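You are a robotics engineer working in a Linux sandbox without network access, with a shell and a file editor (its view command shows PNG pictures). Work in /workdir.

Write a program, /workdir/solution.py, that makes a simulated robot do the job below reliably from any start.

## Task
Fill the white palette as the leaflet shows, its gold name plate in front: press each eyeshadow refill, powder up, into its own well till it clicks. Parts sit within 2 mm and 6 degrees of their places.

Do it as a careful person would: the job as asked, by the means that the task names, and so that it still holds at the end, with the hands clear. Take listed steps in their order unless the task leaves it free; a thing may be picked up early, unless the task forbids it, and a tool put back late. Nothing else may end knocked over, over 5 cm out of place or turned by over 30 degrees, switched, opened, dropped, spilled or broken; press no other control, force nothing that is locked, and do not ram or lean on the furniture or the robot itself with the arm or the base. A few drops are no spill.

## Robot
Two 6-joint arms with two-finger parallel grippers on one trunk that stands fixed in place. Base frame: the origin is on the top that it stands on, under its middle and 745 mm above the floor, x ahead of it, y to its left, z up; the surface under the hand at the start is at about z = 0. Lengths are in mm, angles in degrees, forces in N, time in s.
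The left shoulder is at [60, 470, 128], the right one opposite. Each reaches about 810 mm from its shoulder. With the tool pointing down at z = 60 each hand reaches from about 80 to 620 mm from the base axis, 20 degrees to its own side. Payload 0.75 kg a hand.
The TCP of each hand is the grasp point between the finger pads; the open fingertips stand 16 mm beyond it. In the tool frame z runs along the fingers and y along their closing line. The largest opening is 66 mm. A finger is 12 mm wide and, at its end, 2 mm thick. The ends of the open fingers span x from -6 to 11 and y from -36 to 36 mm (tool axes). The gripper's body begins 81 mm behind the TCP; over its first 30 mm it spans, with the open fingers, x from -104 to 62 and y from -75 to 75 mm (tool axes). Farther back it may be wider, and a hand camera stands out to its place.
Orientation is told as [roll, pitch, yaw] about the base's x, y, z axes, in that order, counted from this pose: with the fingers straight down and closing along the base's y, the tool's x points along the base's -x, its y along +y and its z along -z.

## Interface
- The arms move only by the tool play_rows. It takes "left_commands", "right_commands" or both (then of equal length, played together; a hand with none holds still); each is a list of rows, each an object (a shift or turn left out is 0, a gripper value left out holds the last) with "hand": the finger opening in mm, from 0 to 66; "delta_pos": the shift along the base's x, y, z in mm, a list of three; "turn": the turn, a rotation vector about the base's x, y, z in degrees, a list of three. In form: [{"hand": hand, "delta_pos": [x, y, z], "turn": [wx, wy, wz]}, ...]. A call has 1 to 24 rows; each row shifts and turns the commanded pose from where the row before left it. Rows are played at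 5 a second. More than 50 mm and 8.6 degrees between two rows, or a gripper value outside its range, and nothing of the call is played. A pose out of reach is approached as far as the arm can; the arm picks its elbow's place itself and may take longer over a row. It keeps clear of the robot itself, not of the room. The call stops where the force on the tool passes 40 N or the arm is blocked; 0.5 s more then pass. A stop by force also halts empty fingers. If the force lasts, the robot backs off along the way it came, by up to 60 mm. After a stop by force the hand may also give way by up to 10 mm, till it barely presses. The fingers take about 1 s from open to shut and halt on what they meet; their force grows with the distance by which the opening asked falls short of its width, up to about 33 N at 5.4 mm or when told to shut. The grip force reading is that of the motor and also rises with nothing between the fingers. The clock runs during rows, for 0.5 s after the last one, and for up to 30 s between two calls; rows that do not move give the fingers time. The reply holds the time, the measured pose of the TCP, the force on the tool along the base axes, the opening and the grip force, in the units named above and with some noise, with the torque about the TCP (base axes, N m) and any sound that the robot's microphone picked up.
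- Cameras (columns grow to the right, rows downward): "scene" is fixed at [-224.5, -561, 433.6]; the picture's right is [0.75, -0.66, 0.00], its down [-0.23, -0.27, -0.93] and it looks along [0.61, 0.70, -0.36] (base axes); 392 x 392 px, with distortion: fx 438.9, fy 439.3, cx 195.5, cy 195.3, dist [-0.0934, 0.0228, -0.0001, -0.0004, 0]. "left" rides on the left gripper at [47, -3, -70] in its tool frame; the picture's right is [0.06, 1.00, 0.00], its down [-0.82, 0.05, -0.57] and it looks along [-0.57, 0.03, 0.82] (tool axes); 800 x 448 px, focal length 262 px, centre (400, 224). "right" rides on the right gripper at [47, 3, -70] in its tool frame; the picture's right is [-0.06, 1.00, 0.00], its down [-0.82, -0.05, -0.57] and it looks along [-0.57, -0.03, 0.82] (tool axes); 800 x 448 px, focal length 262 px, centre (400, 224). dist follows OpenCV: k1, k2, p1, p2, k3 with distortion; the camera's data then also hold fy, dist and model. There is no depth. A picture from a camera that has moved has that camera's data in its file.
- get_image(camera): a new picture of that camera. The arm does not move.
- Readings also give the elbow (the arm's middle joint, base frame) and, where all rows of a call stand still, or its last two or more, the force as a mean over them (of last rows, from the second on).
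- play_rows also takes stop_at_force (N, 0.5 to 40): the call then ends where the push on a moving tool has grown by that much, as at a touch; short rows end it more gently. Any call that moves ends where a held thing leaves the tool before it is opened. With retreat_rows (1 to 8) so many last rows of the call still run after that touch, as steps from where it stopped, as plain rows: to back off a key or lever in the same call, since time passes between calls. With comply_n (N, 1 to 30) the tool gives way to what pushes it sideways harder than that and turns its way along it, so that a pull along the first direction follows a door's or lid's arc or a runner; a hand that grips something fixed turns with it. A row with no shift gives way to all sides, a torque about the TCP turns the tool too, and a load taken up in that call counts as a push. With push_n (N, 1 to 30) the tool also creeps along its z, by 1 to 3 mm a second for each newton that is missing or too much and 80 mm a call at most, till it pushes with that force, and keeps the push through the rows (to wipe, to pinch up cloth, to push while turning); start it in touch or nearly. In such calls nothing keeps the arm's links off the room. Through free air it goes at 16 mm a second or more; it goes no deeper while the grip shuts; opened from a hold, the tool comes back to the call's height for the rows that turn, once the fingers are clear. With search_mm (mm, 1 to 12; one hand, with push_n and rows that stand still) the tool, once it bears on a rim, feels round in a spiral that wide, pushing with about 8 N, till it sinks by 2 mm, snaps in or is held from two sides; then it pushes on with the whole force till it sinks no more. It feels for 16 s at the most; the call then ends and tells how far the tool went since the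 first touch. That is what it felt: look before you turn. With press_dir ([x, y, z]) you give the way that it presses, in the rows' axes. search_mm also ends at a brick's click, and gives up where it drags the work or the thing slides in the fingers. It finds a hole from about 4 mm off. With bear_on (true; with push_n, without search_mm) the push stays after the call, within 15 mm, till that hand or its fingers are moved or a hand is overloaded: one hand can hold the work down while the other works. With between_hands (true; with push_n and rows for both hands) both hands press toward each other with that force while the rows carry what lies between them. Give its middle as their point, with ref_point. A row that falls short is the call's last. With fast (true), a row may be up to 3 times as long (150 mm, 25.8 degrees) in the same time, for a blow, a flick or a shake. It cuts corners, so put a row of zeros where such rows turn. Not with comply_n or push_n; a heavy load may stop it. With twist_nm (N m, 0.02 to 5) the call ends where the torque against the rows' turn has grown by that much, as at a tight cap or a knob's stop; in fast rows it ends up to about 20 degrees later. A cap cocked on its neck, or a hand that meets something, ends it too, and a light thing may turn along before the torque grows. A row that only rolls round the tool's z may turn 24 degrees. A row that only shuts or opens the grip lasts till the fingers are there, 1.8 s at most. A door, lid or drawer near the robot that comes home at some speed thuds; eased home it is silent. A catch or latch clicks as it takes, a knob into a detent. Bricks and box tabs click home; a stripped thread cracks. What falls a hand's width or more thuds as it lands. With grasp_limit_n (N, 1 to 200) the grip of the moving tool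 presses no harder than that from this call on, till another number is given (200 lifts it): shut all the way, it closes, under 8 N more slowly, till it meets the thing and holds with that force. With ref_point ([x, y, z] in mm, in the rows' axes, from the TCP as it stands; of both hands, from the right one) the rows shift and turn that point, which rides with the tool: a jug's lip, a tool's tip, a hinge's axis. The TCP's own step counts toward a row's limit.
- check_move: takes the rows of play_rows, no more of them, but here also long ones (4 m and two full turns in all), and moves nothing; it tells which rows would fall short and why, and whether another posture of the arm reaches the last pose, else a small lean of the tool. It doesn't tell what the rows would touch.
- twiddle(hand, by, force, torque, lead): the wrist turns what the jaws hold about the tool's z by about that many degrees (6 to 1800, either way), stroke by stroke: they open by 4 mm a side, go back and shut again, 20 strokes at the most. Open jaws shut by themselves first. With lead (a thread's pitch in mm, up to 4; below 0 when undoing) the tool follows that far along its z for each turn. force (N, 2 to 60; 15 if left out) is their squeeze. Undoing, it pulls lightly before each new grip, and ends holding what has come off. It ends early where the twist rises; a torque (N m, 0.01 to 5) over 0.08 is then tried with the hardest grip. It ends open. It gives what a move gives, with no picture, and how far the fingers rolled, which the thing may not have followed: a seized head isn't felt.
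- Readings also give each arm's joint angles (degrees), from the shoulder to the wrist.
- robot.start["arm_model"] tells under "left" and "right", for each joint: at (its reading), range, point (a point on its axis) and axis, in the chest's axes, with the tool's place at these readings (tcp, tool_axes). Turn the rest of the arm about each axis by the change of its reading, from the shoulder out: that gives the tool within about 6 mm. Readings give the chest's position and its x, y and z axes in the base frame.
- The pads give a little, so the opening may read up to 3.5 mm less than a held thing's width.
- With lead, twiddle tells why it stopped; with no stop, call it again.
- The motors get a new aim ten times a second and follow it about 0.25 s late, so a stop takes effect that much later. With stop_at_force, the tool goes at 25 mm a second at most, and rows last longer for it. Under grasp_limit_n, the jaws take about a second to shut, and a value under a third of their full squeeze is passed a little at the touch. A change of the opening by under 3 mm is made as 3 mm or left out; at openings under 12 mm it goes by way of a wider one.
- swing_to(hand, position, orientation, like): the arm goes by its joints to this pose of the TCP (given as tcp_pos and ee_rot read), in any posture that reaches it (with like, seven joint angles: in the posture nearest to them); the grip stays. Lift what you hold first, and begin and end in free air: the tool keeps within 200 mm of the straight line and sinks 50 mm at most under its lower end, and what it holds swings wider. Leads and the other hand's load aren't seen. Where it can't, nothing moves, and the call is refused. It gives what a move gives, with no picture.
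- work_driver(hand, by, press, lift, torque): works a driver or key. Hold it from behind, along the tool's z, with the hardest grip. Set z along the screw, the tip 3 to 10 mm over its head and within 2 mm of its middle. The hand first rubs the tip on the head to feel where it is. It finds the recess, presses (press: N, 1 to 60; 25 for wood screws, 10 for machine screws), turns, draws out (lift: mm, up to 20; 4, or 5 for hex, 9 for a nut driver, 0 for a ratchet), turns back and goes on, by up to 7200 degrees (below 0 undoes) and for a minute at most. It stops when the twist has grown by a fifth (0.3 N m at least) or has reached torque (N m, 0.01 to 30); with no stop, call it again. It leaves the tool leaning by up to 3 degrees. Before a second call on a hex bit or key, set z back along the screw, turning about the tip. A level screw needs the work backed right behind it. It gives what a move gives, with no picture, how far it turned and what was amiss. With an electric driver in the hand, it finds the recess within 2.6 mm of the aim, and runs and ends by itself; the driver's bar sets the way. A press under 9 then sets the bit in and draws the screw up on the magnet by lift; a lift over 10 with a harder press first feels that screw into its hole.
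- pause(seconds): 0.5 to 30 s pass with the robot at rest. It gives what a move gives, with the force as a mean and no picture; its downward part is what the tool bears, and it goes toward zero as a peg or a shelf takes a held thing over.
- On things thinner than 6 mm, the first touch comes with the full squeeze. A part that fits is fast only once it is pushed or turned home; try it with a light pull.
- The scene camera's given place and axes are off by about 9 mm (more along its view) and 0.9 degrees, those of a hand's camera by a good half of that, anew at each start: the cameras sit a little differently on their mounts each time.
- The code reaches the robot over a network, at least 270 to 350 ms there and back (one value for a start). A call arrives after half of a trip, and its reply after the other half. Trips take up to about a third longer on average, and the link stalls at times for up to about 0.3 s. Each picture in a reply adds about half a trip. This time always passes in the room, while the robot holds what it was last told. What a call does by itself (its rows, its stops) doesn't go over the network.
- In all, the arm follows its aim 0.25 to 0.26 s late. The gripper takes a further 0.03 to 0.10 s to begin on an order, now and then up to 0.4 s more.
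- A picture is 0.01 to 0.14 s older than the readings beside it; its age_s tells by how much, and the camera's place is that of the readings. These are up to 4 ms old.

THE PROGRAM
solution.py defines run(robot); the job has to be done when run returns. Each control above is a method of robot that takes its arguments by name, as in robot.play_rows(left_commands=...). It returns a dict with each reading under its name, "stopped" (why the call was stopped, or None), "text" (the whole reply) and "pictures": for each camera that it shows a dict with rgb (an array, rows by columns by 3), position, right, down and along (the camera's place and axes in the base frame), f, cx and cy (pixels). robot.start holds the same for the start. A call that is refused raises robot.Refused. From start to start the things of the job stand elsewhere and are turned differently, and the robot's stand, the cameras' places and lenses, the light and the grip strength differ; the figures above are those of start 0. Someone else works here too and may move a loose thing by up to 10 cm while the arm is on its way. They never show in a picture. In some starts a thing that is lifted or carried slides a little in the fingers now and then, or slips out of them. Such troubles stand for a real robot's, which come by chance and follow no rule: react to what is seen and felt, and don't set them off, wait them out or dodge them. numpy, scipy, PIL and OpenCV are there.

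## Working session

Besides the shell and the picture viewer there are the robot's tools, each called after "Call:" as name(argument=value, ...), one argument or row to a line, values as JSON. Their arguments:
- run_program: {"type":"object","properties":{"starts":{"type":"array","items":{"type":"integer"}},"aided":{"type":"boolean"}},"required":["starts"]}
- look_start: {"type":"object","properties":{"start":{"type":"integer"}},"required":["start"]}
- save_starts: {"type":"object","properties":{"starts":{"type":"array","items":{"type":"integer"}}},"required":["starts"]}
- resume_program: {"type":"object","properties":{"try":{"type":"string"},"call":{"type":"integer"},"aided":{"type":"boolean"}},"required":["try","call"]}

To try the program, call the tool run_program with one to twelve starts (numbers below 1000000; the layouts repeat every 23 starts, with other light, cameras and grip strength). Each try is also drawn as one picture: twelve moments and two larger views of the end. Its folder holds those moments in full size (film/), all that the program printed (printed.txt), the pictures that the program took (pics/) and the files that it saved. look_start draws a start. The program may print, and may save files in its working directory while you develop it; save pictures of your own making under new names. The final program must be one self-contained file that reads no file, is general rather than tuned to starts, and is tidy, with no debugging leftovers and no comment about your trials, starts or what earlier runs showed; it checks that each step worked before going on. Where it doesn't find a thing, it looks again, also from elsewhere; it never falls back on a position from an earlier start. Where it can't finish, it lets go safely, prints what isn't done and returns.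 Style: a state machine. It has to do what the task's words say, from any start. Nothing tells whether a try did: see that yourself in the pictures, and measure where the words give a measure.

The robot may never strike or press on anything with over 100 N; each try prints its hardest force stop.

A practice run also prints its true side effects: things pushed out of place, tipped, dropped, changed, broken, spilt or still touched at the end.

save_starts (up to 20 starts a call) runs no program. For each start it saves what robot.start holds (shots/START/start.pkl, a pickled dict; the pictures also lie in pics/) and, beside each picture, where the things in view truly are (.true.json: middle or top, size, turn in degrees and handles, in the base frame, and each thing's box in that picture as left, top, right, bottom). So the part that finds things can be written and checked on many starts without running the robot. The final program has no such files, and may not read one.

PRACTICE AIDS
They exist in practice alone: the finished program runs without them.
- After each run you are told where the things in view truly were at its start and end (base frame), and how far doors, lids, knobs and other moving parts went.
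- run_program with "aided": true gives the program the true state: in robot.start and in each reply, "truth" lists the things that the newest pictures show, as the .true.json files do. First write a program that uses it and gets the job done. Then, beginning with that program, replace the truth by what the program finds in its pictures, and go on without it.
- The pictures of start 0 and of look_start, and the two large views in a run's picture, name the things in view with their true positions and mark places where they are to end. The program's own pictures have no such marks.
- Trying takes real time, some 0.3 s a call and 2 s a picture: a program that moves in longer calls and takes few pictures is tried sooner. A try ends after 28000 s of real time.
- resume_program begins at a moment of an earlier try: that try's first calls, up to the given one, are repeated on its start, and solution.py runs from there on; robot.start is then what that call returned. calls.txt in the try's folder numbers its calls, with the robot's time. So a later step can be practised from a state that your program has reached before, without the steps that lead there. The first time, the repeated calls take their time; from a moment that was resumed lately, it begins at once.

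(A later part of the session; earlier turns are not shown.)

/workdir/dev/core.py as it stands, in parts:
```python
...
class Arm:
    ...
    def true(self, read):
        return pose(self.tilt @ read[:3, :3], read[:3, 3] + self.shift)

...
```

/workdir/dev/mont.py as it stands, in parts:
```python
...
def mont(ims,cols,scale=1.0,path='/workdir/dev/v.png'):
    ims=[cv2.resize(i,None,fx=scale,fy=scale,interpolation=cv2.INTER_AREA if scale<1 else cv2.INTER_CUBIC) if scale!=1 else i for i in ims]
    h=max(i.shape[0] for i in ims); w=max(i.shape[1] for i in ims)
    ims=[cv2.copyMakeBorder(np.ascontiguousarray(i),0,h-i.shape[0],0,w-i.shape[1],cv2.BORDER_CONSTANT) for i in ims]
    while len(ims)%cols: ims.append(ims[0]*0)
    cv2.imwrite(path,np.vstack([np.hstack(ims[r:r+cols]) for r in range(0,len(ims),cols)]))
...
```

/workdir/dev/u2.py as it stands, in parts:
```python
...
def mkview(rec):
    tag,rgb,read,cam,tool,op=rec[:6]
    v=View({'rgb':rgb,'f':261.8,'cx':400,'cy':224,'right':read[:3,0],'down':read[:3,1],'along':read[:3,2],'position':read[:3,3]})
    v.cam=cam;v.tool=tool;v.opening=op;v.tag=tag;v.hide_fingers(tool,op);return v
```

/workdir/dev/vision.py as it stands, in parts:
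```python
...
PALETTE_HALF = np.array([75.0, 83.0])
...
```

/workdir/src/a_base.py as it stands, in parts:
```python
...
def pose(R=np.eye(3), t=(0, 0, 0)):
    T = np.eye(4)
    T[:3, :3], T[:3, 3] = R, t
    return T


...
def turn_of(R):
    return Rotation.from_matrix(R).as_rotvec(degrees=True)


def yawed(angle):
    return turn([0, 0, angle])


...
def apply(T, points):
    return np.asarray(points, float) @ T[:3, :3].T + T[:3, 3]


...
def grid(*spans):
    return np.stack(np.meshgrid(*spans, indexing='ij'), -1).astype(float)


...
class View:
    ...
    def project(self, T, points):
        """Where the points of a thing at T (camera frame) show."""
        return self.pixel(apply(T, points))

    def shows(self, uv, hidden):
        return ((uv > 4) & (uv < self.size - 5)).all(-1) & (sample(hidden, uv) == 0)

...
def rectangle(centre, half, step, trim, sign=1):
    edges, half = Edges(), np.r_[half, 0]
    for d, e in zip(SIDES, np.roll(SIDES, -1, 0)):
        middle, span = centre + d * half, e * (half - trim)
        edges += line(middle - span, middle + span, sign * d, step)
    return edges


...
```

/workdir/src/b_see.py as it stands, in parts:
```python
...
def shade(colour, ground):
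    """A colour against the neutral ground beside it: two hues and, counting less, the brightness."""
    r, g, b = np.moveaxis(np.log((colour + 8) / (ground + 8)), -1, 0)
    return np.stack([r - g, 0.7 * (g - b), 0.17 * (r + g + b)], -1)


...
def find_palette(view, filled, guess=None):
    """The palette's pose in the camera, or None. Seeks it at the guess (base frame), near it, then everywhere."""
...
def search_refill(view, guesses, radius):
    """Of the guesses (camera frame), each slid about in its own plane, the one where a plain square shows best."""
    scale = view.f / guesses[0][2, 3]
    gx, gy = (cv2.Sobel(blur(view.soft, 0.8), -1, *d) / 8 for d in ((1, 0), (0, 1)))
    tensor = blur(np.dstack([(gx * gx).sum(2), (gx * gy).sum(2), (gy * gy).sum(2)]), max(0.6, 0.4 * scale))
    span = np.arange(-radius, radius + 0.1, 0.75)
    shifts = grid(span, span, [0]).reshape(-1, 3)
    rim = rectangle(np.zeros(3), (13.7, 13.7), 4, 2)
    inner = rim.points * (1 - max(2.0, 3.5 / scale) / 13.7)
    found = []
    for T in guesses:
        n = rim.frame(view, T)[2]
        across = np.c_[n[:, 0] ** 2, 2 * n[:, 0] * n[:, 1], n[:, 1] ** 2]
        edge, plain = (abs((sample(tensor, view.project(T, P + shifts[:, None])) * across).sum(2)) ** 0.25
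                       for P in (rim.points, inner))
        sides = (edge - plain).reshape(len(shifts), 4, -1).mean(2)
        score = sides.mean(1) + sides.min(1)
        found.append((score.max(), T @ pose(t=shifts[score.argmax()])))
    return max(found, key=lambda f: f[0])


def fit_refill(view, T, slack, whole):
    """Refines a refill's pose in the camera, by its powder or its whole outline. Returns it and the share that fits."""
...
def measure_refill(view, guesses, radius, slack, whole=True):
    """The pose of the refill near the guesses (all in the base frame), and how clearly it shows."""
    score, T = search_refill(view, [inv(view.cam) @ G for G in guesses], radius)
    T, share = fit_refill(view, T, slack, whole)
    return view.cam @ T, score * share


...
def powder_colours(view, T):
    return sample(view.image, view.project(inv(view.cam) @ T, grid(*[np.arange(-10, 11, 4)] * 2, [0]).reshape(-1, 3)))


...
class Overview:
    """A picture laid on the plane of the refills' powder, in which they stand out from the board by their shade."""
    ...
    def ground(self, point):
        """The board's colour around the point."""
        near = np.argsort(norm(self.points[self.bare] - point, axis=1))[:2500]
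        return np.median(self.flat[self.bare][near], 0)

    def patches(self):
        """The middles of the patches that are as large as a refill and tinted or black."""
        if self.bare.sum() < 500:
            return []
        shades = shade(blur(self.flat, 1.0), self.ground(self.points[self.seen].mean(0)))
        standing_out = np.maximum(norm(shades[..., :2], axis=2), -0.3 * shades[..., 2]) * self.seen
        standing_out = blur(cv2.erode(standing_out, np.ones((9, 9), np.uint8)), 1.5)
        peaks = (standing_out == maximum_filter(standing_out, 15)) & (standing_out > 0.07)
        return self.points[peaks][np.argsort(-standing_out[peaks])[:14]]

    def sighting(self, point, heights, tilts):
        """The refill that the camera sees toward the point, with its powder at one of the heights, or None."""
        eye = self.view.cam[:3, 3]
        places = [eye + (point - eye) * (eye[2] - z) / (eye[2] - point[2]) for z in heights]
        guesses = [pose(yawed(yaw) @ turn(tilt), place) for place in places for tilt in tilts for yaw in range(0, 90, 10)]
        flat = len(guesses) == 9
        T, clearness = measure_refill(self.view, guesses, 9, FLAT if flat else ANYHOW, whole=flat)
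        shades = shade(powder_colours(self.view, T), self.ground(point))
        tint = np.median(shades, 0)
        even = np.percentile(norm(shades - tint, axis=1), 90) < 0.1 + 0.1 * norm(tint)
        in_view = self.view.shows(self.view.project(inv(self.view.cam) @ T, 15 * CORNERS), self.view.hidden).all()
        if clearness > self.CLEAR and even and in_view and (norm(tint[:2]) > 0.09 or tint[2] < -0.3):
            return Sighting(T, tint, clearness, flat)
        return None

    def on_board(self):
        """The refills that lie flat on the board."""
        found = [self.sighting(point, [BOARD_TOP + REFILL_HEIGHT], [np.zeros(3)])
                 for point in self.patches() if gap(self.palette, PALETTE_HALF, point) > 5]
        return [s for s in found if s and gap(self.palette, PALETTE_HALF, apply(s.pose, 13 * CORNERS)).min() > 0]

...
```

```bash
cd /workdir && cat dev/t6.py dev/u2.py dev/mont.py dev/exp7.py; ls runs/018_start16 runs/018_start16/film; cat runs/018_start16/printed.txt | head -80; tail -15 runs/018_start16/calls.txt; cat shots/0/pics/000_scene.true.json | head -c 2500
```

```text
from u2 import *
leaf=np.median(np.load('leaf.npy'),0)+[.03,.05,.19]
G={n:[] for n in names}; F=[]
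for s in (27,35,44,56,64,74):
    for r in pickle.load(open(f'../runs/019_start{s}/log.pkl','rb')):
        v=mkview(r); tr=r[6]; t=tr['white refill palette']; TP=pose(yawed(t['yaw']),[*t['centre'][:2],25])
        t0=time.time(); T0=find_palette(v,(),None); t1=time.time(); T=find_palette(v,(),TP); t2=time.time()
        print(s,r[0],read_leaflet(v) is not None,[None if X is None else round(wrap(yaw_of(v.cam@X)-t['yaw']),1) for X in (T0,T)],'%.1f %.1f'%(t1-t0,t2-t1),end=' ')
        if T is not None: v.cam=TP@inv(T)
        t0=time.time(); o=Overview(v,TP); fs=o.on_board(); dt=time.time()-t0; got=set()
        for f in fs:
            d={n:norm(f.pose[:2,3]-tr[n+' eyeshadow refill']['centre'][:2]) for n in names}; n=min(d,key=d.get)
            if d[n]<14: G[n].append([*f.shade,f.clearness,d[n],unlikeness(f.shade,leaf[names.index(n)]),np.sort(unlikeness(f.shade,leaf))[1]]); got.add(n)
            else: print('FALSE',f.pose[:3,3],f.shade,f.clearness)
        vis=[n for n in names if v.shows(v.project(inv(v.cam)@pose(yawed(tr[n+' eyeshadow refill']['yaw']),[*tr[n+' eyeshadow refill']['centre'][:2],22]),15*CORNERS),v.hidden).all() and norm(v.cam[:3,3]-tr[n+' eyeshadow refill']['centre'])<400]
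        print(len(o.patches()),len(fs),'missed',set(vis)-got,'%.1f'%dt,[(names[k],x.pose[:3,3]) for k in (0,2,6) for x in o.astray(leaf[k]) if gap(TP,PALETTE_HALF,x.pose[:3,3])<0])
for k,n in enumerate(names):
    g=np.array(G[n]); print(n,len(g),'shade',np.median(g[:,:3],0),g[:,:3].std(0),'clear',np.percentile(g[:,3],[0,10,50]),'err',np.percentile(g[:,4],[50,90,100]),'unlike',g[:,5].max().round(2),g[:,6].min().round(2))
import pickle,time,json,sys
for f in ('a_base','b_see'): exec(compile(open(f'/workdir/src/{f}.py').read(),f,'exec'))
sys.path.insert(0,'/workdir/dev')
from mont import mont
np.set_printoptions(precision=2,suppress=True,linewidth=200)
names='gold pink cream purple red orange black brown teal'.split()
def mkview(rec):
    tag,rgb,read,cam,tool,op=rec[:6]
    v=View({'rgb':rgb,'f':261.8,'cx':400,'cy':224,'right':read[:3,0],'down':read[:3,1],'along':read[:3,2],'position':read[:3,3]})
    v.cam=cam;v.tool=tool;v.opening=op;v.tag=tag;v.hide_fingers(tool,op);return v
import cv2,numpy as np,sys,glob
def mont(ims,cols,scale=1.0,path='/workdir/dev/v.png'):
    ims=[cv2.resize(i,None,fx=scale,fy=scale,interpolation=cv2.INTER_AREA if scale<1 else cv2.INTER_CUBIC) if scale!=1 else i for i in ims]
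    h=max(i.shape[0] for i in ims); w=max(i.shape[1] for i in ims)
    ims=[cv2.copyMakeBorder(np.ascontiguousarray(i),0,h-i.shape[0],0,w-i.shape[1],cv2.BORDER_CONSTANT) for i in ims]
    while len(ims)%cols: ims.append(ims[0]*0)
    cv2.imwrite(path,np.vstack([np.hstack(ims[r:r+cols]) for r in range(0,len(ims),cols)]))
if __name__=='__main__':
    d=sys.argv[1]; cols=int(sys.argv[2]); sc=float(sys.argv[3])
    fs=sorted(glob.glob(d+'/pics/*.png'))
    fs=[f for f in fs if not f.split('/')[-1].startswith('000')]
    idx=[int(a) for a in sys.argv[4:]] or range(len(fs))
    ims=[]
    for i in idx:
        im=cv2.imread(fs[i])
        if 'scene' not in fs[i]: im=im[::-1,::-1].copy()
        cv2.putText(im,f'{i} '+fs[i].split('/')[-1],(5,20),0,0.7,(0,255,255),2)
        ims.append(im)
    mont(ims,cols,sc)

import pickle
def run(robot):
    s=robot.start; tr={t['name']:t for t in s['truth']}; views=[]
    yp=tr['white refill palette']['centre'][1]
    arms=[Arm(robot,'right'),Arm(robot,'left')]
    for A in arms: A.tool,q=find_fingers(View(s['pictures'][A.side]),A.nominal,66)
    for x,dy,z in ((230,170,170),(300,130,150),(370,190,160)):
        for A in (arms if yp<0 else arms[::-1]):
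            A.move(hand_at([x,yp+A.sign*dy,z],0),step=35); v=A.look()
            views.append((A.side,v.image.astype(np.uint8),v.read,v.cam,A.tool,A.opening,tr))
    pickle.dump(views,open('log.pkl','wb'))
runs/018_start16:
calls.txt
film
film.png
log.pkl
pics
printed.txt
solution.py

runs/018_start16/film:
00_0s.png
01_18s.png
02_30s.png
03_49s.png
04_68s.png
05_81s.png
06_98s.png
07_109s.png
08_133s.png
09_157s.png
10_179s.png
11_202s.png
left fingers 0.8275862068965517
   survey pal [293.94 106.57  25.  ] -93.64 [-0.18  1.13  0.  ] 1.18 100 100
===== pink
   held [ 2.    0.86 10.66] [0.05 0.28 0.75] 28.9
   over pal [297.98 116.25  25.  ] -93.69 [-0.01  0.58  0.  ] 0.9 221 228
   near pal [297.8  117.16  25.  ] -93.69 [-0.08  0.65  0.  ] 1.08 164 180
   near     [ 7.69  5.76 13.98 18.43] rot [8.67 8.58 0.11] [-5.3  5.9  1.2]
   swoop    [-0.41 -0.05 -7.79 -2.91] rot [ 9.45  9.39 -0.01] [-13.4  14.7   3.6]
   swoop pal [299.58 116.29  25.  ] -94.31 [-0.09  0.6   0.  ] 1.15 135 136
   seen     [ 1.74  1.44 -7.7  -2.86] rot [9.38 9.39 0.61] [-13.4  14.7   3.6]
   after pink pal [298.66 115.46  25.  ] -94.27 [-0.57  1.47 -0.  ] 0.69 162 184
   DROP [18.0, 31.0] 0 [299.0, 108.0, 17.0]
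   press [-0.3   0.31  6.27] [-0.8  0.6 24.1]
   pressed pink pal [299.72 115.16  25.  ] -94.61 [-0.57  1.05 -0.  ] 0.78 193 203
   RESULT [18.0, 31.0] 0 [299.0, 108.0, 17.0] -91.0
===== teal
   held [ 0.15  0.75 11.24] [ 0.04 11.62  0.15] 28.9
   over pal [300.44 112.71  25.  ] -94.44 [0.2  1.02 0.  ] 1.67 180 209
   near pal [300.83 113.34  25.  ] -94.56 [0.07 1.13 0.  ] 1.8 205 223
   near     [ 6.36  5.85 15.36 19.73] rot [-8.4   8.51 -0.09] [-1.7  2.8  3. ]
   swoop    [-1.98 -0.22 -7.62 -2.81] rot [-9.4   9.3  -0.27] [-11.4  13.1   2.9]
   swoop pal [303.35 112.29  25.  ] -95.2 [0.13 1.1  0.  ] 2.03 210 221
   seen     [-0.88  2.7  -7.4  -2.55] rot [-9.42  9.31  0.37] [-11.4  13.1   2.9]
   level    [-4.18 -0.52 -5.4  -5.01] rot [-0.74  0.94 -0.18] [ 4.8 -7.4  7.2]
       None
   after teal pal [305.05 109.78  25.  ] -95.75 [-0.26  1.21 -0.  ] 1.46 187 205
   DROP [18.0, 31.0] 0 [303.0, 105.0, 17.0]
   press [1.72 1.74 7.5 ] [-0.3  1.4 22.6]
   pressed teal pal [305.56 109.96  25.  ] -95.65 [-0.32  1.4  -0.  ] 1.61 207 244
   RESULT [18.0, 31.0] 0 [303.0, 105.0, 17.0] -92.0
===== black
   held [ 2.66  1.04 10.56] [-0.11 -0.48  1.27] 28.9
   over pal [303.12 106.06  25.  ] -95.63 [0.02 0.56 0.  ] 0.73 230 230
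   near pal [303.89 106.26  25.  ] -95.66 [0.09 0.54 0.  ] 1.04 202 203
   near     [10.41  9.17 13.93 18.66] rot [ 9.29  9.08 -0.32] [-8.2 10.4 -0.1]
   swoop    [-1.23 -0.41 -5.64 -0.97] rot [9.16 9.02 0.19] [-8.4 12.3  6.7]
   swoop pal [305.22 104.56  25.  ] -95.6 [0.12 0.59 0.  ] 1.1 182 205
   seen     [ 0.25  1.2  -5.59 -0.89] rot [9.19 9.07 0.12] [-8.4 12.3  6.7]
   RETRY
   near pal [305.44 103.41  25.  ] -95.57 [0.11 0.51 0.  ] 0.97 200 202
   near     [ 8.18 10.22 10.9  15.52] rot [9.2  8.89 0.11] [-4.2  7.1  1.3]
   swoop    [ 0.1   1.35 -8.07 -3.19] rot [9.77 9.42 0.11] [-12.5  19.    6.8]
   swoop pal [306.1  103.54  25.  ] -95.56 [0.12 0.56 0.  ] 1.19 170 205
   seen     [ 0.77  1.17 -7.86 -2.95] rot [9.77 9.47 0.1 ] [-12.5  19.    6.8]
   after black pal [305.62 102.49  25.  ] -95.63 [-0.35  1.08 -0.  ] 0.83 227 227
   DROP [18.0, 31.0] 0 [306.0, 101.0, 17.0]
   press [-0.19  0.26  6.24] [-0.4  3.4 30.6]
   pressed black pal [306.04 102.3   25.  ] -95.61 [-0.36  1.05 -0.  ] 0.87 239 239
   RESULT [18.0, 31.0] 0 [306.0, 101.0, 17.0] -92.0
===== red
   held [ 0.24  1.25 11.27] [-0.23 10.98  0.92] 28.9
   over pal [310.76 107.51  25.  ] -95.32 [0.18 0.98 0.  ] 1.97 209 215
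   near pal [310.52 108.25  25.  ] -95.39 [0.09 1.05 0.  ] 1.75 182 191
   near     [ 7.91  7.56 13.7  18.33] rot [-8.91  8.98 -0.1 ] [-10.3   9.8  -0.5]
   swoop    [-3.83 -2.59 -5.18 -0.62] rot [-8.99  8.79 -0.32] [-14.4  16.6   1.4]
   swoop pal [314.52 106.08  25.  ] -96.03 [0.16 1.04 0.  ] 1.9 193 207
   seen     [-1.25  1.42 -5.05 -0.46] rot [-9.04  8.8   0.31] [-14.4  16.6   1.4]
   RETRY
   near pal [314.26 105.85  25.  ] -96.0 [0.08 1.06 0.  ] 1.71 177 187
   near     [ 9.08  8.23 11.01 15.65] rot [-9.11  8.95 -0.11] [-8.2  8.5  0.3]
   swoop    [-1.13  0.29 -8.22 -3.42] rot [-9.45  9.22  0.17] [-14.4  14.3   2.8]
   swoop pal [315.47 105.35  25.  ] -96.17 [0.14 1.02 0.  ] 2.2 178 197
   seen     [-0.52  1.48 -7.73 -2.9 ] rot [-9.43  9.27  0.35] [-14.4  14.3   2.8]
   level    [-4.19 -1.99 -5.05 -4.67] rot [-0.82  0.72  0.26] [ 7.8 -9.7  6.6]
       None
   after red pal [318.04 103.09  25.  ] -96.53 [-0.25  1.28 -0.  ] 1.42 164 173
   DROP [18.0, 31.0] 0 [313.0, 96.0, 17.0]
   press [1.23 0.99 7.45] [-0.1  1.1 17. ]
   pressed red pal [318.54 102.67  25.  ] -96.47 [-0.35  1.36 -0.  ] 1.52 232 236
   RESULT [18.0, 31.0] 0 [313.0, 96.0, 17.0] -93.0
===== orange
   held [ 1.32  0.75 11.25] [-0.21 12.24 -0.13] 28.9
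   over pal [317.61  99.94  25.  ] -96.36 [0.22 1.06 0.  ] 1.94 132 155
   near pal [318.06  99.92  25.  ] -96.56 [0.14 1.06 0.  ] 1.95 138 154
   near     [ 7.49  7.8  14.71 19.11] rot [-8.49  8.58  0.27] [-5.5  7.3  1.6]
   swoop    [-0.88  1.64 -7.41 -2.6 ] rot [-9.35  9.3  -0.31] [-13.6  16.6   3.7]
   swoop pal [318.76  99.97  25.  ] -96.59 [0.2  1.03 0.  ] 1.86 140 149
   seen     [-0.97  2.31 -7.51 -2.67] rot [-9.34  9.36 -0.27] [-13.6  16.6   3.7]
   after orange pal [319.09  99.16  25.  ] -96.63 [-0.24  1.26 -0.  ] 1.36 146 158
   DROP [18.0, 31.0] 0 [314.0, 95.0, 17.0]
107 178.7 s play_rows
108 179.0 s get_image
109 181.5 s play_rows
110 181.8 s get_image
111 185.6 s play_rows
112 185.9 s get_image
113 187.8 s play_rows
114 189.3 s play_rows
115 190.8 s play_rows
116 191.1 s get_image
117 193.1 s play_rows
118 195.2 s play_rows
119 196.9 s play_rows
120 197.2 s get_image
121 202.3 s play_rows
{"time_s": 0.0, "things": [{"name": "white refill palette", "centre": [279.0, 9.0, 17.0], "size": [150.0, 166.0, 16.0], "yaw": -105.0, "tilt": 0, "foot_top_z": [9.0, 25.0], "box": [136, 227, 245, 285]}, {"name": "cream eyeshadow refill", "centre": [365.0, -215.0, 16.0], "size": [30.0, 30.0, 13.0], "yaw": -90.0, "tilt": 0, "foot_top_z": [9.0, 22.0], "box": [300, 273, 325, 292]}, {"name": "pink eyeshadow refill", "centre": [245.0, 165.0, 16.0], "size": [30.0, 30.0, 13.0], "yaw": -90.0, "tilt": 0, "foot_top_z": [9.0, 22.0], "box": [120, 227, 139, 240]}, {"name": "gold eyeshadow refill", "centre": [245.0, -145.0, 16.0], "size": [30.0, 30.0, 13.0], "yaw": -90.0, "tilt": 0, "foot_top_z": [9.0, 22.0], "box": [222, 283, 248, 303]}, {"name": "orange eyeshadow refill", "centre": [365.0, 235.0, 16.0], "size": [30.0, 30.0, 13.0], "yaw": -90.0, "tilt": 0, "foot_top_z": [9.0, 22.0], "box":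 [146, 204, 163, 215]}, {"name": "red eyeshadow refill", "centre": [348.0, 176.0, 16.0], "size": [30.0, 30.0, 13.0], "yaw": -179.0, "tilt": 0, "foot_top_z": [9.0, 22.0], "box": [155, 212, 173, 224]}, {"name": "purple eyeshadow refill", "centre": [245.0, -215.0, 16.0], "size": [30.0, 30.0, 13.0], "yaw": -90.0, "tilt": 0, "foot_top_z": [9.0, 22.0], "box": [255, 300, 282, 323]}, {"name": "teal eyeshadow refill", "centre": [248.0, 246.0, 16.0], "size": [30.0, 30.0, 13.0], "yaw": 117.0, "tilt": 0, "foot_top_z": [9.0, 22.0], "box": [101, 216, 120, 227]}, {"name": "brown eyeshadow refill", "centre": [365.0, -145.0, 16.0], "size": [30.0, 30.0, 13.0], "yaw": -90.0, "tilt": 0, "foot_top_z": [9.0, 22.0], "box": [269, 259, 292, 276]}, {"name": "black eyeshadow refill", "centre": [305.0, 200.0, 16.0], "size": [30.0, 30.0, 13.0], "yaw": -90.0, "tilt": 0, "foot_top_z": [9.0, 22.0], "box": [133, 214, 152, 227]}, {"name": "grey work board", "centre": [325.0, 10.0, 5.0], "size": [760.0, 320.0, 9.0], "yaw": -90.0, "tilt": 0, "foot_top_z": [0.0, 9.0], "box": [49, 185, 348, 393]}, {"name": "palette leaflet", "centre": [592.0, 10.0, 133.0], "size": [420.0, 193.0, 265.0], "yaw": -90.0, "tilt": 0, "foot_top_z": [0.0, 265.0], "box": [198, 93, 345, 261]}]}
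```

View /workdir/start0/pics/000_scene.png

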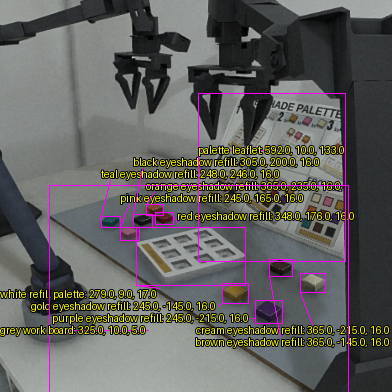

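View /workdir/start0/pics/000_right.png

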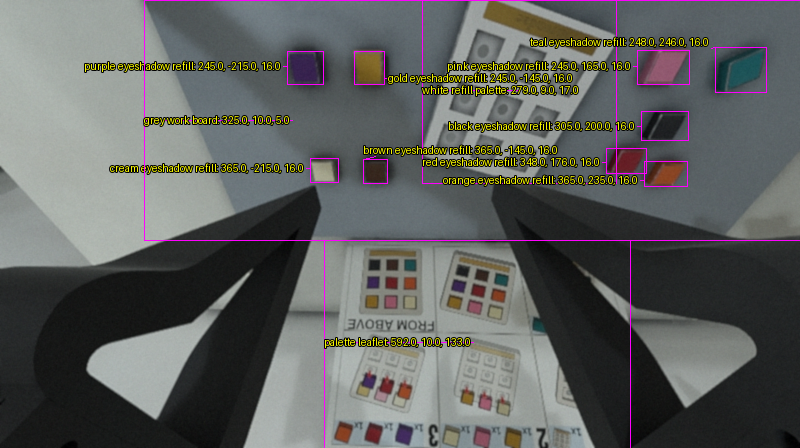

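```bash
cd /workdir/dev && cat > lay.py <<'E'
from u2 import *
for s in range(23):
    tr={t['name']:t for t in json.load(open(f'../shots/{s}/pics/000_scene.true.json'))['things']}
    for c in ('left','right'):
        for t in json.load(open(f'../shots/{s}/pics/000_{c}.true.json'))['things']: tr.setdefault(t['name'],t)
    p=tr['white refill palette']; y0=tr['grey work board']['centre'][1] if 'grey work board' in tr else None
    P=pose(yawed(p['yaw']),p['centre'])
    R={n:pose(yawed(tr[n+' eyeshadow refill']['yaw']),tr[n+' eyeshadow refill']['centre']) for n in names}
    out=[]
    ring=rectangle(np.zeros(3),(15,15),2,0).points
    for n in names:
        g=min(gap(R[m],15,apply(R[n],ring)).min() for m in names if m!=n); gp=gap(P,PALETTE_HALF,apply(R[n],ring)).min()
        out.append('%s(%d,%d)%s%s'%(n[:2],*R[n][:2,3],'/g%d'%g if g<22 else '','/p%d'%gp if gp<25 else ''))
    print(s,y0,p['centre'][:2],p['yaw'],' '.join(out))
E
python3 lay.py; cat reach.py
```

```text
0 10.0 [279.0, 9.0] -105.0 go(245,-145) pi(245,165) cr(365,-215) pu(245,-215) re(348,176)/g12 or(365,235) bl(305,200)/g12 br(365,-145) te(248,246)
1 60.0 [278.0, 60.0] -60.0 go(242,-107) pi(245,215) cr(365,-165) pu(245,-165) re(365,215) or(365,285) bl(305,250) br(365,-95) te(239,303)
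2 -90.0 [297.0, -90.0] -90.0 go(245,-245) pi(228,68) cr(365,-315) pu(245,-315) re(365,65) or(365,135) bl(305,100) br(365,-245) te(245,135)
3 60.0 [297.0, 60.0] -90.0 go(245,-95) pi(233,201) cr(365,-165)/g19 pu(245,-165) re(351,197) or(365,285) bl(305,250) br(355,-114)/g19 te(226,277)
4 -40.0 [289.0, -16.0] 172.0 go(245,-195) pi(245,115)/p23 cr(365,-265) pu(245,-265) re(365,115) or(365,185) bl(305,150) br(365,-195) te(251,199)
5 -40.0 [297.0, -40.0] -90.0 go(253,-191) pi(245,115) cr(380,-259) pu(245,-265) re(365,115) or(365,185) bl(305,150) br(365,-195) te(245,185)
6 -40.0 [297.0, -40.0] -90.0 go(245,-195) pi(245,115)/g18 cr(349,-249)/g20 pu(245,-265) re(365,115) or(365,185) bl(305,150)/g20 br(365,-195)/g20 te(251,167)/g18
7 10.0 [297.0, 10.0] -90.0 go(245,-145) pi(245,165)/g19 cr(365,-215) pu(245,-215) re(365,165) or(365,235) bl(305,200)/g13 br(365,-145) te(259,217)/g13
8 60.0 [297.0, 60.0] -90.0 go(245,-95) pi(245,215) cr(365,-165) pu(245,-165) re(365,215) or(365,285) bl(305,250) br(368,-84) te(245,285)
9 10.0 [297.0, 10.0] -90.0 go(245,-145) pi(245,165) cr(365,-215)/g19 pu(245,-215) re(365,165)/g21 or(378,218)/g21 bl(305,200) br(361,-163)/g19 te(245,235)
10 110.0 [296.0, 125.0] 76.0 go(245,-45) pi(245,265) cr(368,-95)/g14 pu(245,-115) re(353,264)/g18 or(365,335) bl(305,300)/g18 br(365,-45)/g14 te(245,335)
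11 60.0 [297.0, 60.0] -90.0 go(245,-95) pi(245,215) cr(365,-165)/g15 pu(245,-165) re(370,221) or(365,285) bl(306,238) br(358,-113)/g15 te(245,285)
12 -40.0 [277.0, -56.0] -2.0 go(245,-195) pi(226,105) cr(365,-265) pu(245,-265) re(365,115) or(365,185) bl(305,150) br(346,-204) te(245,185)
13 -90.0 [297.0, -90.0] -90.0 go(237,-263)/g18 pi(245,65) cr(365,-315)/g13 pu(245,-315)/g18 re(365,65) or(365,135) bl(305,100) br(375,-271)/g13 te(246,147)
14 60.0 [297.0, 60.0] -90.0 go(245,-95) pi(253,231)/g18 cr(365,-165) pu(259,-175) re(378,224) or(365,285) bl(305,250)/g19 br(365,-95) te(245,285)/g18
15 60.0 [297.0, 60.0] -90.0 go(245,-95) pi(245,215) cr(365,-165) pu(228,-154) re(351,197) or(365,285) bl(305,250) br(360,-105) te(245,285)
16 110.0 [297.0, 110.0] -90.0 go(264,-38) pi(245,265) cr(365,-115) pu(245,-115) re(367,250) or(382,319) bl(305,300) br(365,-45) te(245,335)
17 10.0 [297.0, 10.0] -90.0 go(257,-164)/g14 pi(245,165) cr(365,-215) pu(245,-215)/g14 re(365,165) or(365,235) bl(305,200) br(351,-162) te(252,251)
18 10.0 [277.0, 15.0] 71.0 go(245,-145) pi(245,165) cr(365,-215) pu(261,-225) re(365,165) or(365,235) bl(305,200) br(365,-145) te(255,229)
19 110.0 [283.0, 134.0] 160.0 go(237,-29) pi(245,265)/p12 cr(365,-115) pu(253,-132) re(365,265) or(365,335) bl(305,300) br(365,-45) te(256,348)
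20 10.0 [297.0, 10.0] -90.0 go(245,-145) pi(245,165) cr(365,-215) pu(245,-215) re(365,165) or(365,235) bl(305,200) br(365,-145) te(238,224)
21 -90.0 [297.0, -90.0] -90.0 go(238,-229) pi(245,65) cr(365,-315) pu(245,-315) re(365,65) or(365,135) bl(305,100) br(381,-231) te(245,135)
22 60.0 [297.0, 60.0] -90.0 go(245,-95) pi(245,215) cr(365,-165) pu(245,-165) re(365,215) or(365,285) bl(305,250) br(365,-95) te(245,285)
import pickle
exec(open('vision.py').read()); exec(open('refill.py').read()); exec(open('arm.py').read())
np.set_printoptions(precision=1,suppress=True,linewidth=200)
class R: start=pickle.load(open('../shots/0/start.pkl','rb'))
A=Arm(R,'right'); print(A.model.limits.T, A.model.points, A.q)
def solve(T):
    d=T[:2,3]-[60,-470]; az=np.degrees(np.arctan2(d[1],d[0])); yaw=yaw_of(T@pose(DOWN))
    return A.solve(T,np.array([az,30,50,0,100,wrap(az-yaw)]))
for lean in (0,12,24,32):
  for what,z,tilt in (('pick',16,0),('hover',90,0),('swoop',28,9),('over',65,9)):
    out=[]
    for r in range(480,760,5):
        p=np.array([60+r*.5,-470+r*.866,z]); H=hand_at([0,0,0],90,lean)
        T=pose(turn([-tilt,tilt,0]),p)@H
        q=solve(T)
        if q is not None: out.append((r,q))
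    print(lean,what,out[-1][0],out[-1][1], [r for r,q in out if q[2]>30][-1])
```

```bash
cd /workdir/dev && cat > t7.py <<'E'
from u2 import *
ims=[]
for d in ('018_start2','018_start16'):
    L=pickle.load(open(f'../runs/{d}/log.pkl','rb'))
    for i,r in enumerate(L):
        held=r[8]
        if r[0].startswith('grip'): held=L[i+1][8]; print(r[0])
        if held is None: continue
        v=mkview(r); T0=v.tool@held; out=[]
        for whole in (True,False):
            sc,T=search_refill(v,[T0],5); T,q=fit_refill(v,T,ANYHOW,whole); X=inv(T0)@T
            out.append('%s %s %.2f %.2f'%(X[:3,3].round(1),turn_of(X[:3,:3]).round(1),sc,q))
        print('   %-6s'%r[0][:5],' | '.join(out))
        if len(ims)<12: ims.append(r[1][::-1,::-1,::-1][130:330,270:530].copy())
mont(ims,4,1.5)
E
python3 t7.py
```

```text
grip gold
   grip   [-0.5 -0.2 -0.6] [ 1.8 -4.2  0.7] 0.66 0.84 | [-0.3 -0.3 -1. ] [-0.1 -4.5  0.3] 0.66 0.86
   over   [-0.5 -0.4 -0.5] [-0.3 -5.6  0.5] 0.87 0.84 | [-1.5  0.1  1.7] [ 0.9 -4.4  0.4] 0.87 0.79
   near   [-1.1  0.2  0.9] [-4.4 -4.5 -1.1] 0.84 0.78 | [ 0.6 -0.3 -2.2] [  0.1 -10.7  -0.1] 0.84 0.88
   swoop  [-0.5 -0.  -0.7] [-4.4 -3.8 -1.7] 0.79 0.91 | [ 0.  -0.2 -1.8] [-3.7 -5.  -0.9] 0.79 0.86
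grip purple
   grip   [ 0.2  0.2 -0.6] [-0.7 -0.7 -0.3] 0.75 0.91 | [-0.1  0.3 -0.3] [-1.2 -0.3 -0.6] 0.75 0.90
   over   [ 0.3  0.2 -0.8] [-0.4 -2.8 -1. ] 0.95 0.71 | [-3.5  0.8  3.2] [-1.   1.  -1.1] 0.95 0.70
   near   [-0.9  0.2  0.4] [ 0.1 -1.5  0.3] 0.78 0.65 | [-1.2  0.2  0.2] [ 0.1  0.6 -0.4] 0.78 0.71
   swoop  [ 0.2  0.2 -1.4] [-1.1 -0.1 -1.3] 0.69 0.80 | [-0.5  0.1 -0.6] [ 0.4  0.5 -0. ] 0.69 0.81
grip pink
   grip   [ 0.2 -0.1 -0.2] [ 0.2  0.1 -0. ] 1.19 0.81 | [-0.2  0.   0.5] [-0.4  1.1 -0.5] 1.19 0.81
   over   [0.1 0.2 0.3] [-1.9 -1.3 -1. ] 1.28 0.81 | [-0.2  0.2  0.9] [-3.5 -0.9 -0.9] 1.28 0.80
   near   [ 0.1 -0.1 -0.1] [-0.3 -0.2 -0.4] 1.17 0.72 | [-0.2  0.   0.5] [-0.4  0.9 -0.6] 1.17 0.72
   swoop  [-0.5  0.1  0.5] [-4.1  2.3 -1.1] 1.11 0.78 | [ 0.2 -0.  -0.3] [-1.1 -0.1 -0.9] 1.11 0.80
grip teal
   grip   [ 0.3 -0.1 -0.4] [ 0.8 -0.6  0.2] 1.18 0.84 | [-0.8  0.   0.7] [0.1 0.9 0.1] 1.18 0.84
   over   [-0.3 -0.   0.6] [ 0.4 -1.8  0.1] 1.37 0.70 | [-0.9  0.   0.7] [ 0.2  0.9 -0.2] 1.37 0.75
   near   [-0.2 -0.1  0.1] [1.3 0.  0.2] 1.30 0.81 | [-1.  -0.   0.8] [ 0.1  1.1 -0.3] 1.30 0.79
   swoop  [ 0.  -0.2 -0.2] [ 1.1 -0.2  0.4] 1.36 0.78 | [-1.1  0.   0.9] [ 0.1  1.2 -0.3] 1.36 0.79
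grip black
   grip   [-0.3 -0.4 -0.2] [ 1.3 -0.3  0.5] 1.85 0.82 | [-0.6 -0.4  0.3] [1.6 0.5 0.7] 1.85 0.81
   over   [-0.8 -0.3  0. ] [ 1.1 -3.   0.6] 1.84 0.72 | [-1.  -0.3  0.5] [ 0.9 -1.7  0.9] 1.84 0.74
   near   [-0.5 -0.3  0.2] [ 1.4 -0.3  0.7] 1.86 0.76 | [-0.9 -0.3  0.5] [ 0.4 -0.7  1.1] 1.86 0.82
   swoop  [-0.9 -0.4  0.1] [ 1.2 -2.6  0.8] 1.93 0.76 | [-1.1 -0.3  0.6] [ 1.3 -1.9  0.8] 1.93 0.74
   near   [-0.8 -0.4 -0. ] [ 1.2 -3.   0.6] 1.86 0.74 | [-1.1 -0.3  0.5] [ 1.2 -1.8  0.8] 1.86 0.74
   swoop  [-2.1 -0.1  2.4] [-0.1  1.   0.6] 1.90 0.78 | [-1.1 -0.3  0.5] [ 1.5 -2.   0.8] 1.90 0.79
grip red
   grip   [ 0.3 -0.6  0.1] [ 0.9 -1.   0.3] 1.30 0.80 | [-0.2 -0.6  0.5] [ 0.9 -0.2  0.2] 1.30 0.85
   over   [-0.  -0.6  0. ] [1.  0.9 0.2] 1.25 0.85 | [-0.7 -0.6  0.7] [ 0.4  1.7 -0.1] 1.25 0.84
   near   [-0.6 -0.5  0.6] [ 0.5  1.5 -0.1] 1.26 0.85 | [-0.7 -0.5  0.7] [ 0.5  1.6 -0.1] 1.26 0.85
   swoop  [ 0.3 -0.7 -0.3] [1.2 0.5 0.4] 1.27 0.86 | [-0.7 -0.6  0.7] [ 0.4  1.6 -0.1] 1.27 0.84
   near   [ 0.4 -0.7 -0.2] [ 1.8 -0.4  0.8] 1.28 0.86 | [-0.7 -0.5  0.7] [ 0.4  1.7 -0.1] 1.28 0.81
   swoop  [ 0.2 -0.6 -0.1] [1.  0.6 0.4] 1.25 0.85 | [-0.6 -0.6  0.6] [ 0.3  1.6 -0.2] 1.25 0.82
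grip orange
   grip   [-0.4 -0.1  0.1] [1.4 0.5 0.3] 1.13 0.80 | [-0.9 -0.   0.5] [0.7 1.2 0.3] 1.13 0.80
   over   [-0.3 -0.   0.4] [-0.1 -1.9 -0.3] 1.29 0.72 | [-0.1 -0.   0.2] [-0.1 -1.9 -0.3] 1.29 0.72
   near   [-0.6 -0.   0.3] [ 0.3  0.7 -0.4] 1.26 0.75 | [-0.8  0.   0.4] [-0.1  0.9 -0.4] 1.26 0.74
   swoop  [ 0.  -0.1 -0.3] [ 0.7 -0.2 -0.1] 1.29 0.75 | [-0.8  0.   0.4] [-0.2  1.  -0.5] 1.29 0.74
```

View /workdir/dev/v.png

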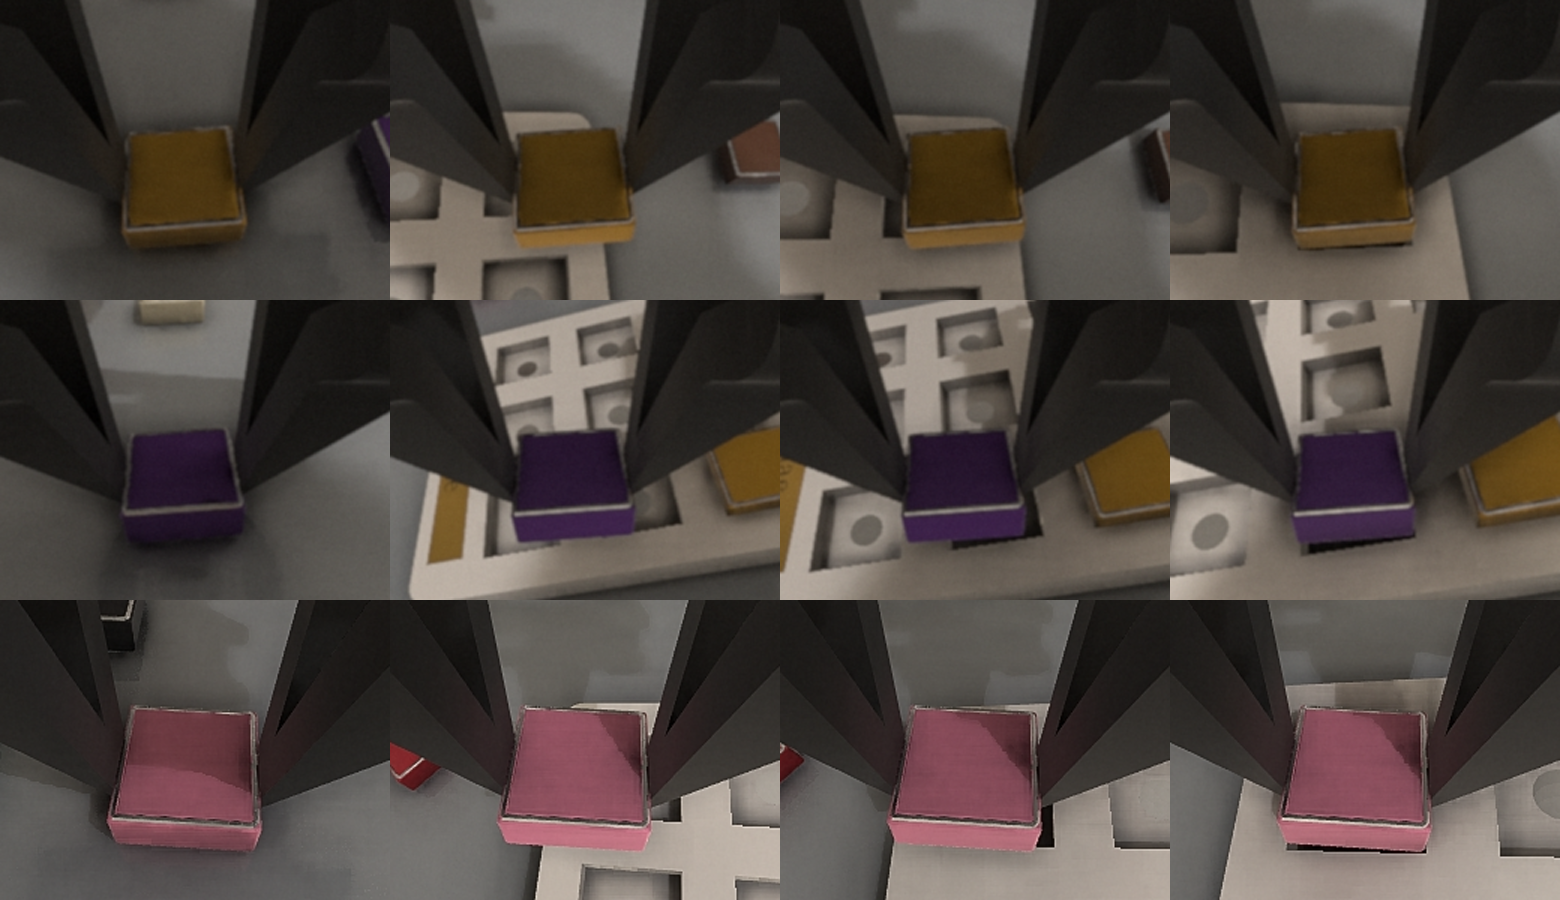

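```bash
cd /workdir/dev && cat > t8.py <<'E'
from u2 import *
ims=[]
for s in (27,35,44,56,64,74):
    for r in pickle.load(open(f'../runs/019_start{s}/log.pkl','rb')):
        v=mkview(r); tr=r[6]; t=tr['white refill palette']; TP=pose(yawed(t['yaw']),[*t['centre'][:2],25])
        T=find_palette(v,(),TP); v.cam=TP@inv(T)
        o=Overview(v,TP); fs=o.on_board()
        for n in names:
            t=tr[n+' eyeshadow refill']; R=pose(yawed(t['yaw']),[*t['centre'][:2],22])
            if not(v.shows(v.project(inv(v.cam)@R,15*CORNERS),v.hidden).all() and norm(v.cam[:3,3]-t['centre'])<400): continue
            if any(norm(f.pose[:2,3]-R[:2,3])<14 for f in fs): continue
            ps=o.patches(); d=norm(ps-R[:3,3],axis=1); p=ps[d.argmin()]
            X,c=measure_refill(v,[pose(yawed(y),p) for y in range(0,90,10)],9,FLAT)
            sh=shade(powder_colours(v,X),o.ground(p)); tint=np.median(sh,0)
            print(s,r[0],n,'patch',d.min().round(1),'clear %.2f'%c,'err',(X[:2,3]-R[:2,3]).round(1),'even %.2f %.2f'%(np.percentile(norm(sh-tint,axis=1),90),0.1+0.1*norm(tint)),tint,'dist',norm(v.cam[:3,3]-t['centre']).round())
            im=r[1][...,::-1].copy(); im[v.hidden>0]=im[v.hidden>0]//2+np.array([0,0,60],np.uint8)
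            cv2.polylines(im,[v.project(inv(v.cam)@X,15*CORNERS).round().astype(np.int32)],True,(0,255,0),1)
            u=v.project(inv(v.cam)@R,[0,0,0]).astype(int); im=cv2.copyMakeBorder(im,50,50,50,50,0); ims.append(im[u[1]:u[1]+100,u[0]:u[0]+100])
mont(ims,4,3)
E
python3 t8.py
```

```text
27 left red patch 1.4 clear 0.64 err [-3.3 -0.1] even 0.47 0.21 [ 1.06 -0.06 -0.26] dist 299.0
27 left orange patch 1.4 clear 0.51 err [-2.7 -0.3] even 0.20 0.18 [ 0.68  0.42 -0.12] dist 298.0
27 left orange patch 1.4 clear 0.49 err [-2.9 -0.1] even 0.18 0.18 [ 0.65  0.44 -0.17] dist 240.0
35 right brown patch 0.0 clear 0.45 err [-2.6 -0.6] even 0.21 0.14 [ 0.32  0.13 -0.25] dist 285.0
35 right brown patch 2.0 clear 0.12 err [1.1 2.1] even 0.06 0.15 [ 0.34  0.15 -0.35] dist 223.0
64 left red patch 1.4 clear 0.58 err [-2.9 -0.1] even 0.36 0.21 [ 1.09 -0.07 -0.28] dist 295.0
64 left black patch 56.4 clear 0.34 err [-50.4  28.9] even 0.08 0.18 [-0.81 -0.01 -0.17] dist 214.0
```

View /workdir/dev/v.png

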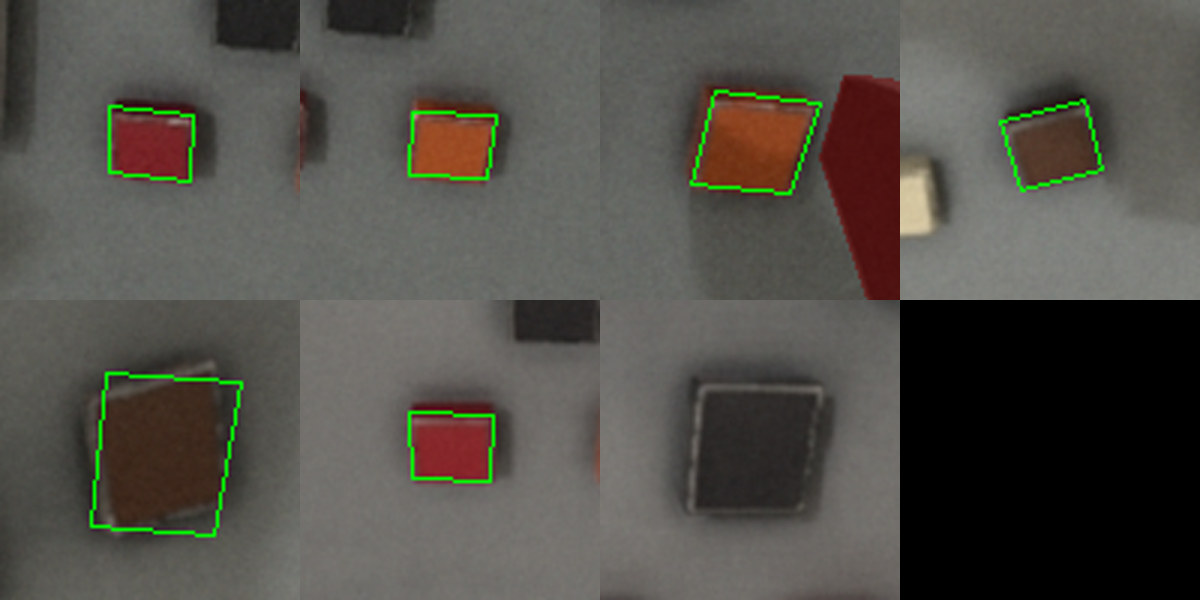

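```bash
cd /workdir && python3 - <<'E'
s=open('src/b_see.py').read()
s=s.replace('''"""Of the guesses (camera frame), each slid about in its own plane, the one where a plain square shows best."""''','''"""Slides each guess (camera frame) in its own plane to where a plain square shows best. The best come first."""''')
s=s.replace('''    return max(found, key=lambda f: f[0])


def fit_refill''','''    return sorted(found, key=lambda f: -f[0])


def fit_refill''')
s=s.replace('''    score, T = search_refill(view, [inv(view.cam) @ G for G in guesses], radius)
    T, share = fit_refill(view, T, slack, whole)
    return view.cam @ T, score * share
''','''    found = search_refill(view, [inv(view.cam) @ G for G in guesses], radius)[:3]
    fits = [fit_refill(view, T, slack, whole) for _, T in found]
    T, share = max(fits, key=lambda fit: fit[1])
    return view.cam @ T, share * search_refill(view, [T], 1.5)[0][0]
''')
s=s.replace("grid(*[np.arange(-10, 11, 4)] * 2, [0])","grid(*[np.arange(-9, 10, 3)] * 2, [0])")
s=s.replace("axis=1), 90) < 0.1 + 0.1","axis=1), 80) < 0.1 + 0.1")
s=s.replace("-0.3 * shades[..., 2]","-0.4 * shades[..., 2]").replace("tint[2] < -0.3)","tint[2] < -0.25)")
open('src/b_see.py','w').write(s)
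E
cd dev && time python3 t6.py
```

```text
27 right True [np.float64(-1.7), np.float64(-1.7)] 1.8 0.4 4 4 missed set() 0.6 []
27 left False [np.float64(-2.5), np.float64(-2.5)] 1.5 0.0 6 5 missed set() 0.7 []
27 right True [np.float64(-1.7), np.float64(-1.7)] 1.6 0.3 4 3 missed set() 0.7 []
27 left False [np.float64(-2.5), np.float64(-2.5)] 1.3 0.1 5 4 missed set() 0.8 []
27 right True [np.float64(-1.7), np.float64(-1.7)] 1.5 0.3 3 2 missed set() 0.5 []
27 left False [np.float64(-2.5), np.float64(-2.5)] 1.5 0.1 3 2 missed set() 0.4 []
35 right True [np.float64(0.5), np.float64(0.5)] 1.5 0.0 4 4 missed set() 0.6 []
35 left True [np.float64(2.5), np.float64(2.5)] 1.4 0.3 7 5 missed set() 0.8 []
35 right False [np.float64(0.5), np.float64(0.5)] 1.6 0.0 3 1 missed set() 0.4 []
35 left True [np.float64(2.5), np.float64(2.5)] 1.5 0.3 6 2 missed set() 0.7 []
35 right False [None, np.float64(0.6)] 1.8 0.0 3 1 missed {'brown'} 0.5 []
35 left False [None, np.float64(2.5)] 1.2 0.2 3 2 missed set() 0.4 []
44 right True [np.float64(2.9), np.float64(2.9)] 1.3 0.0 7 4 missed set() 0.7 []
44 left False [np.float64(1.1), np.float64(1.1)] 1.6 0.3 12 5 missed set() 1.4 []
44 right True [None, np.float64(3.3)] 1.7 0.0 4 2 missed set() 0.6 []
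44 left False [None, np.float64(1.1)] 1.7 0.4 14 3 missed set() 1.8 []
44 right True [None, np.float64(3.0)] 1.5 0.3 2 2 missed set() 0.3 []
44 left False [None, np.float64(1.1)] 1.5 0.3 4 2 missed set() 0.6 []
56 left False [None, np.float64(3.0)] 1.7 0.3 9 5 missed set() 1.3 []
56 right True [None, np.float64(-0.5)] 1.8 0.4 5 5 missed set() 0.8 []
56 left False [None, np.float64(3.2)] 1.8 0.1 7 2 missed set() 1.1 []
56 right True [None, np.float64(-0.9)] 1.8 0.3 9 4 missed set() 1.5 []
56 left False [np.float64(3.1), np.float64(3.1)] 1.6 0.0 3 2 missed set() 0.5 []
56 right True [np.float64(-1.0), np.float64(-1.0)] 1.7 0.3 4 2 missed set() 0.6 []
64 left False [None, np.float64(2.0)] 1.7 0.3 6 5 missed set() 1.0 []
64 right True [None, np.float64(0.5)] 1.5 0.0 6 4 missed set() 0.9 []
64 left False [np.float64(2.1), np.float64(2.1)] 1.9 0.4 14 2 missed set() 2.2 []
64 right True [np.float64(0.5), np.float64(0.5)] 1.7 0.0 3 2 missed set() 0.5 []
64 left False [np.float64(1.9), np.float64(2.0)] 1.8 0.3 3 2 missed set() 0.5 []
64 right True [np.float64(0.4), np.float64(0.4)] 1.7 0.1 2 2 missed set() 0.3 []
74 right True [np.float64(-0.6), np.float64(-0.6)] 1.7 0.3 5 4 missed set() 0.7 []
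74 left True [np.float64(1.5), np.float64(1.5)] 1.9 0.3 8 6 missed set() 1.0 []
74 right True [None, np.float64(-0.8)] 1.8 0.4 3 1 missed set() 0.5 []
74 left True [None, np.float64(1.5)] 1.6 0.3 6 2 missed set() 0.9 []
74 right True [None, np.float64(-0.6)] 1.7 0.3 3 2 missed set() 0.5 []
74 left False [None, np.float64(1.5)] 1.8 0.3 14 2 missed set() 2.2 []
gold 9 shade [ 0.27  0.62 -0.07] [0.01 0.02 0.04] clear [0.52 0.57 0.85] err [0.92 2.11 4.66] unlike 0.38 2.13
pink 8 shade [ 0.5  -0.1   0.09] [0.01 0.   0.01] clear [0.56 0.67 0.93] err [0.66 2.36 2.81] unlike 0.36 2.17
cream 11 shade [0.08 0.13 0.19] [0.01 0.01 0.04] clear [0.36 0.98 1.28] err [1.47 2.57 3.79] unlike 0.41 2.42
purple 10 shade [ 0.45 -0.48 -0.23] [0.01 0.01 0.04] clear [0.48 0.66 0.91] err [1.03 2.4  2.51] unlike 0.43 2.13
red 19 shade [ 1.08 -0.08 -0.27] [0.02 0.   0.02] clear [0.55 0.66 0.84] err [0.45 1.26 1.51] unlike 0.28 2.38
orange 13 shade [ 0.68  0.43 -0.13] [0.01 0.01 0.03] clear [0.59 0.61 0.72] err [0.83 1.62 1.75] unlike 0.49 1.95
black 12 shade [ 0.03 -0.01 -0.44] [0.   0.   0.01] clear [0.84 0.86 1.  ] err [0.5  0.99 1.24] unlike 0.37 1.94
brown 17 shade [ 0.35  0.15 -0.33] [0.01 0.01 0.04] clear [0.59 0.7  0.85] err [0.97 2.21 2.37] unlike 0.47 2.12
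teal 8 shade [-0.82 -0.01 -0.19] [0.01 0.   0.01] clear [0.53 0.53 0.61] err [0.37 0.9  1.56] unlike 0.17 5.91
real	2m33.140s
user	2m32.698s
sys	0m0.810s
```

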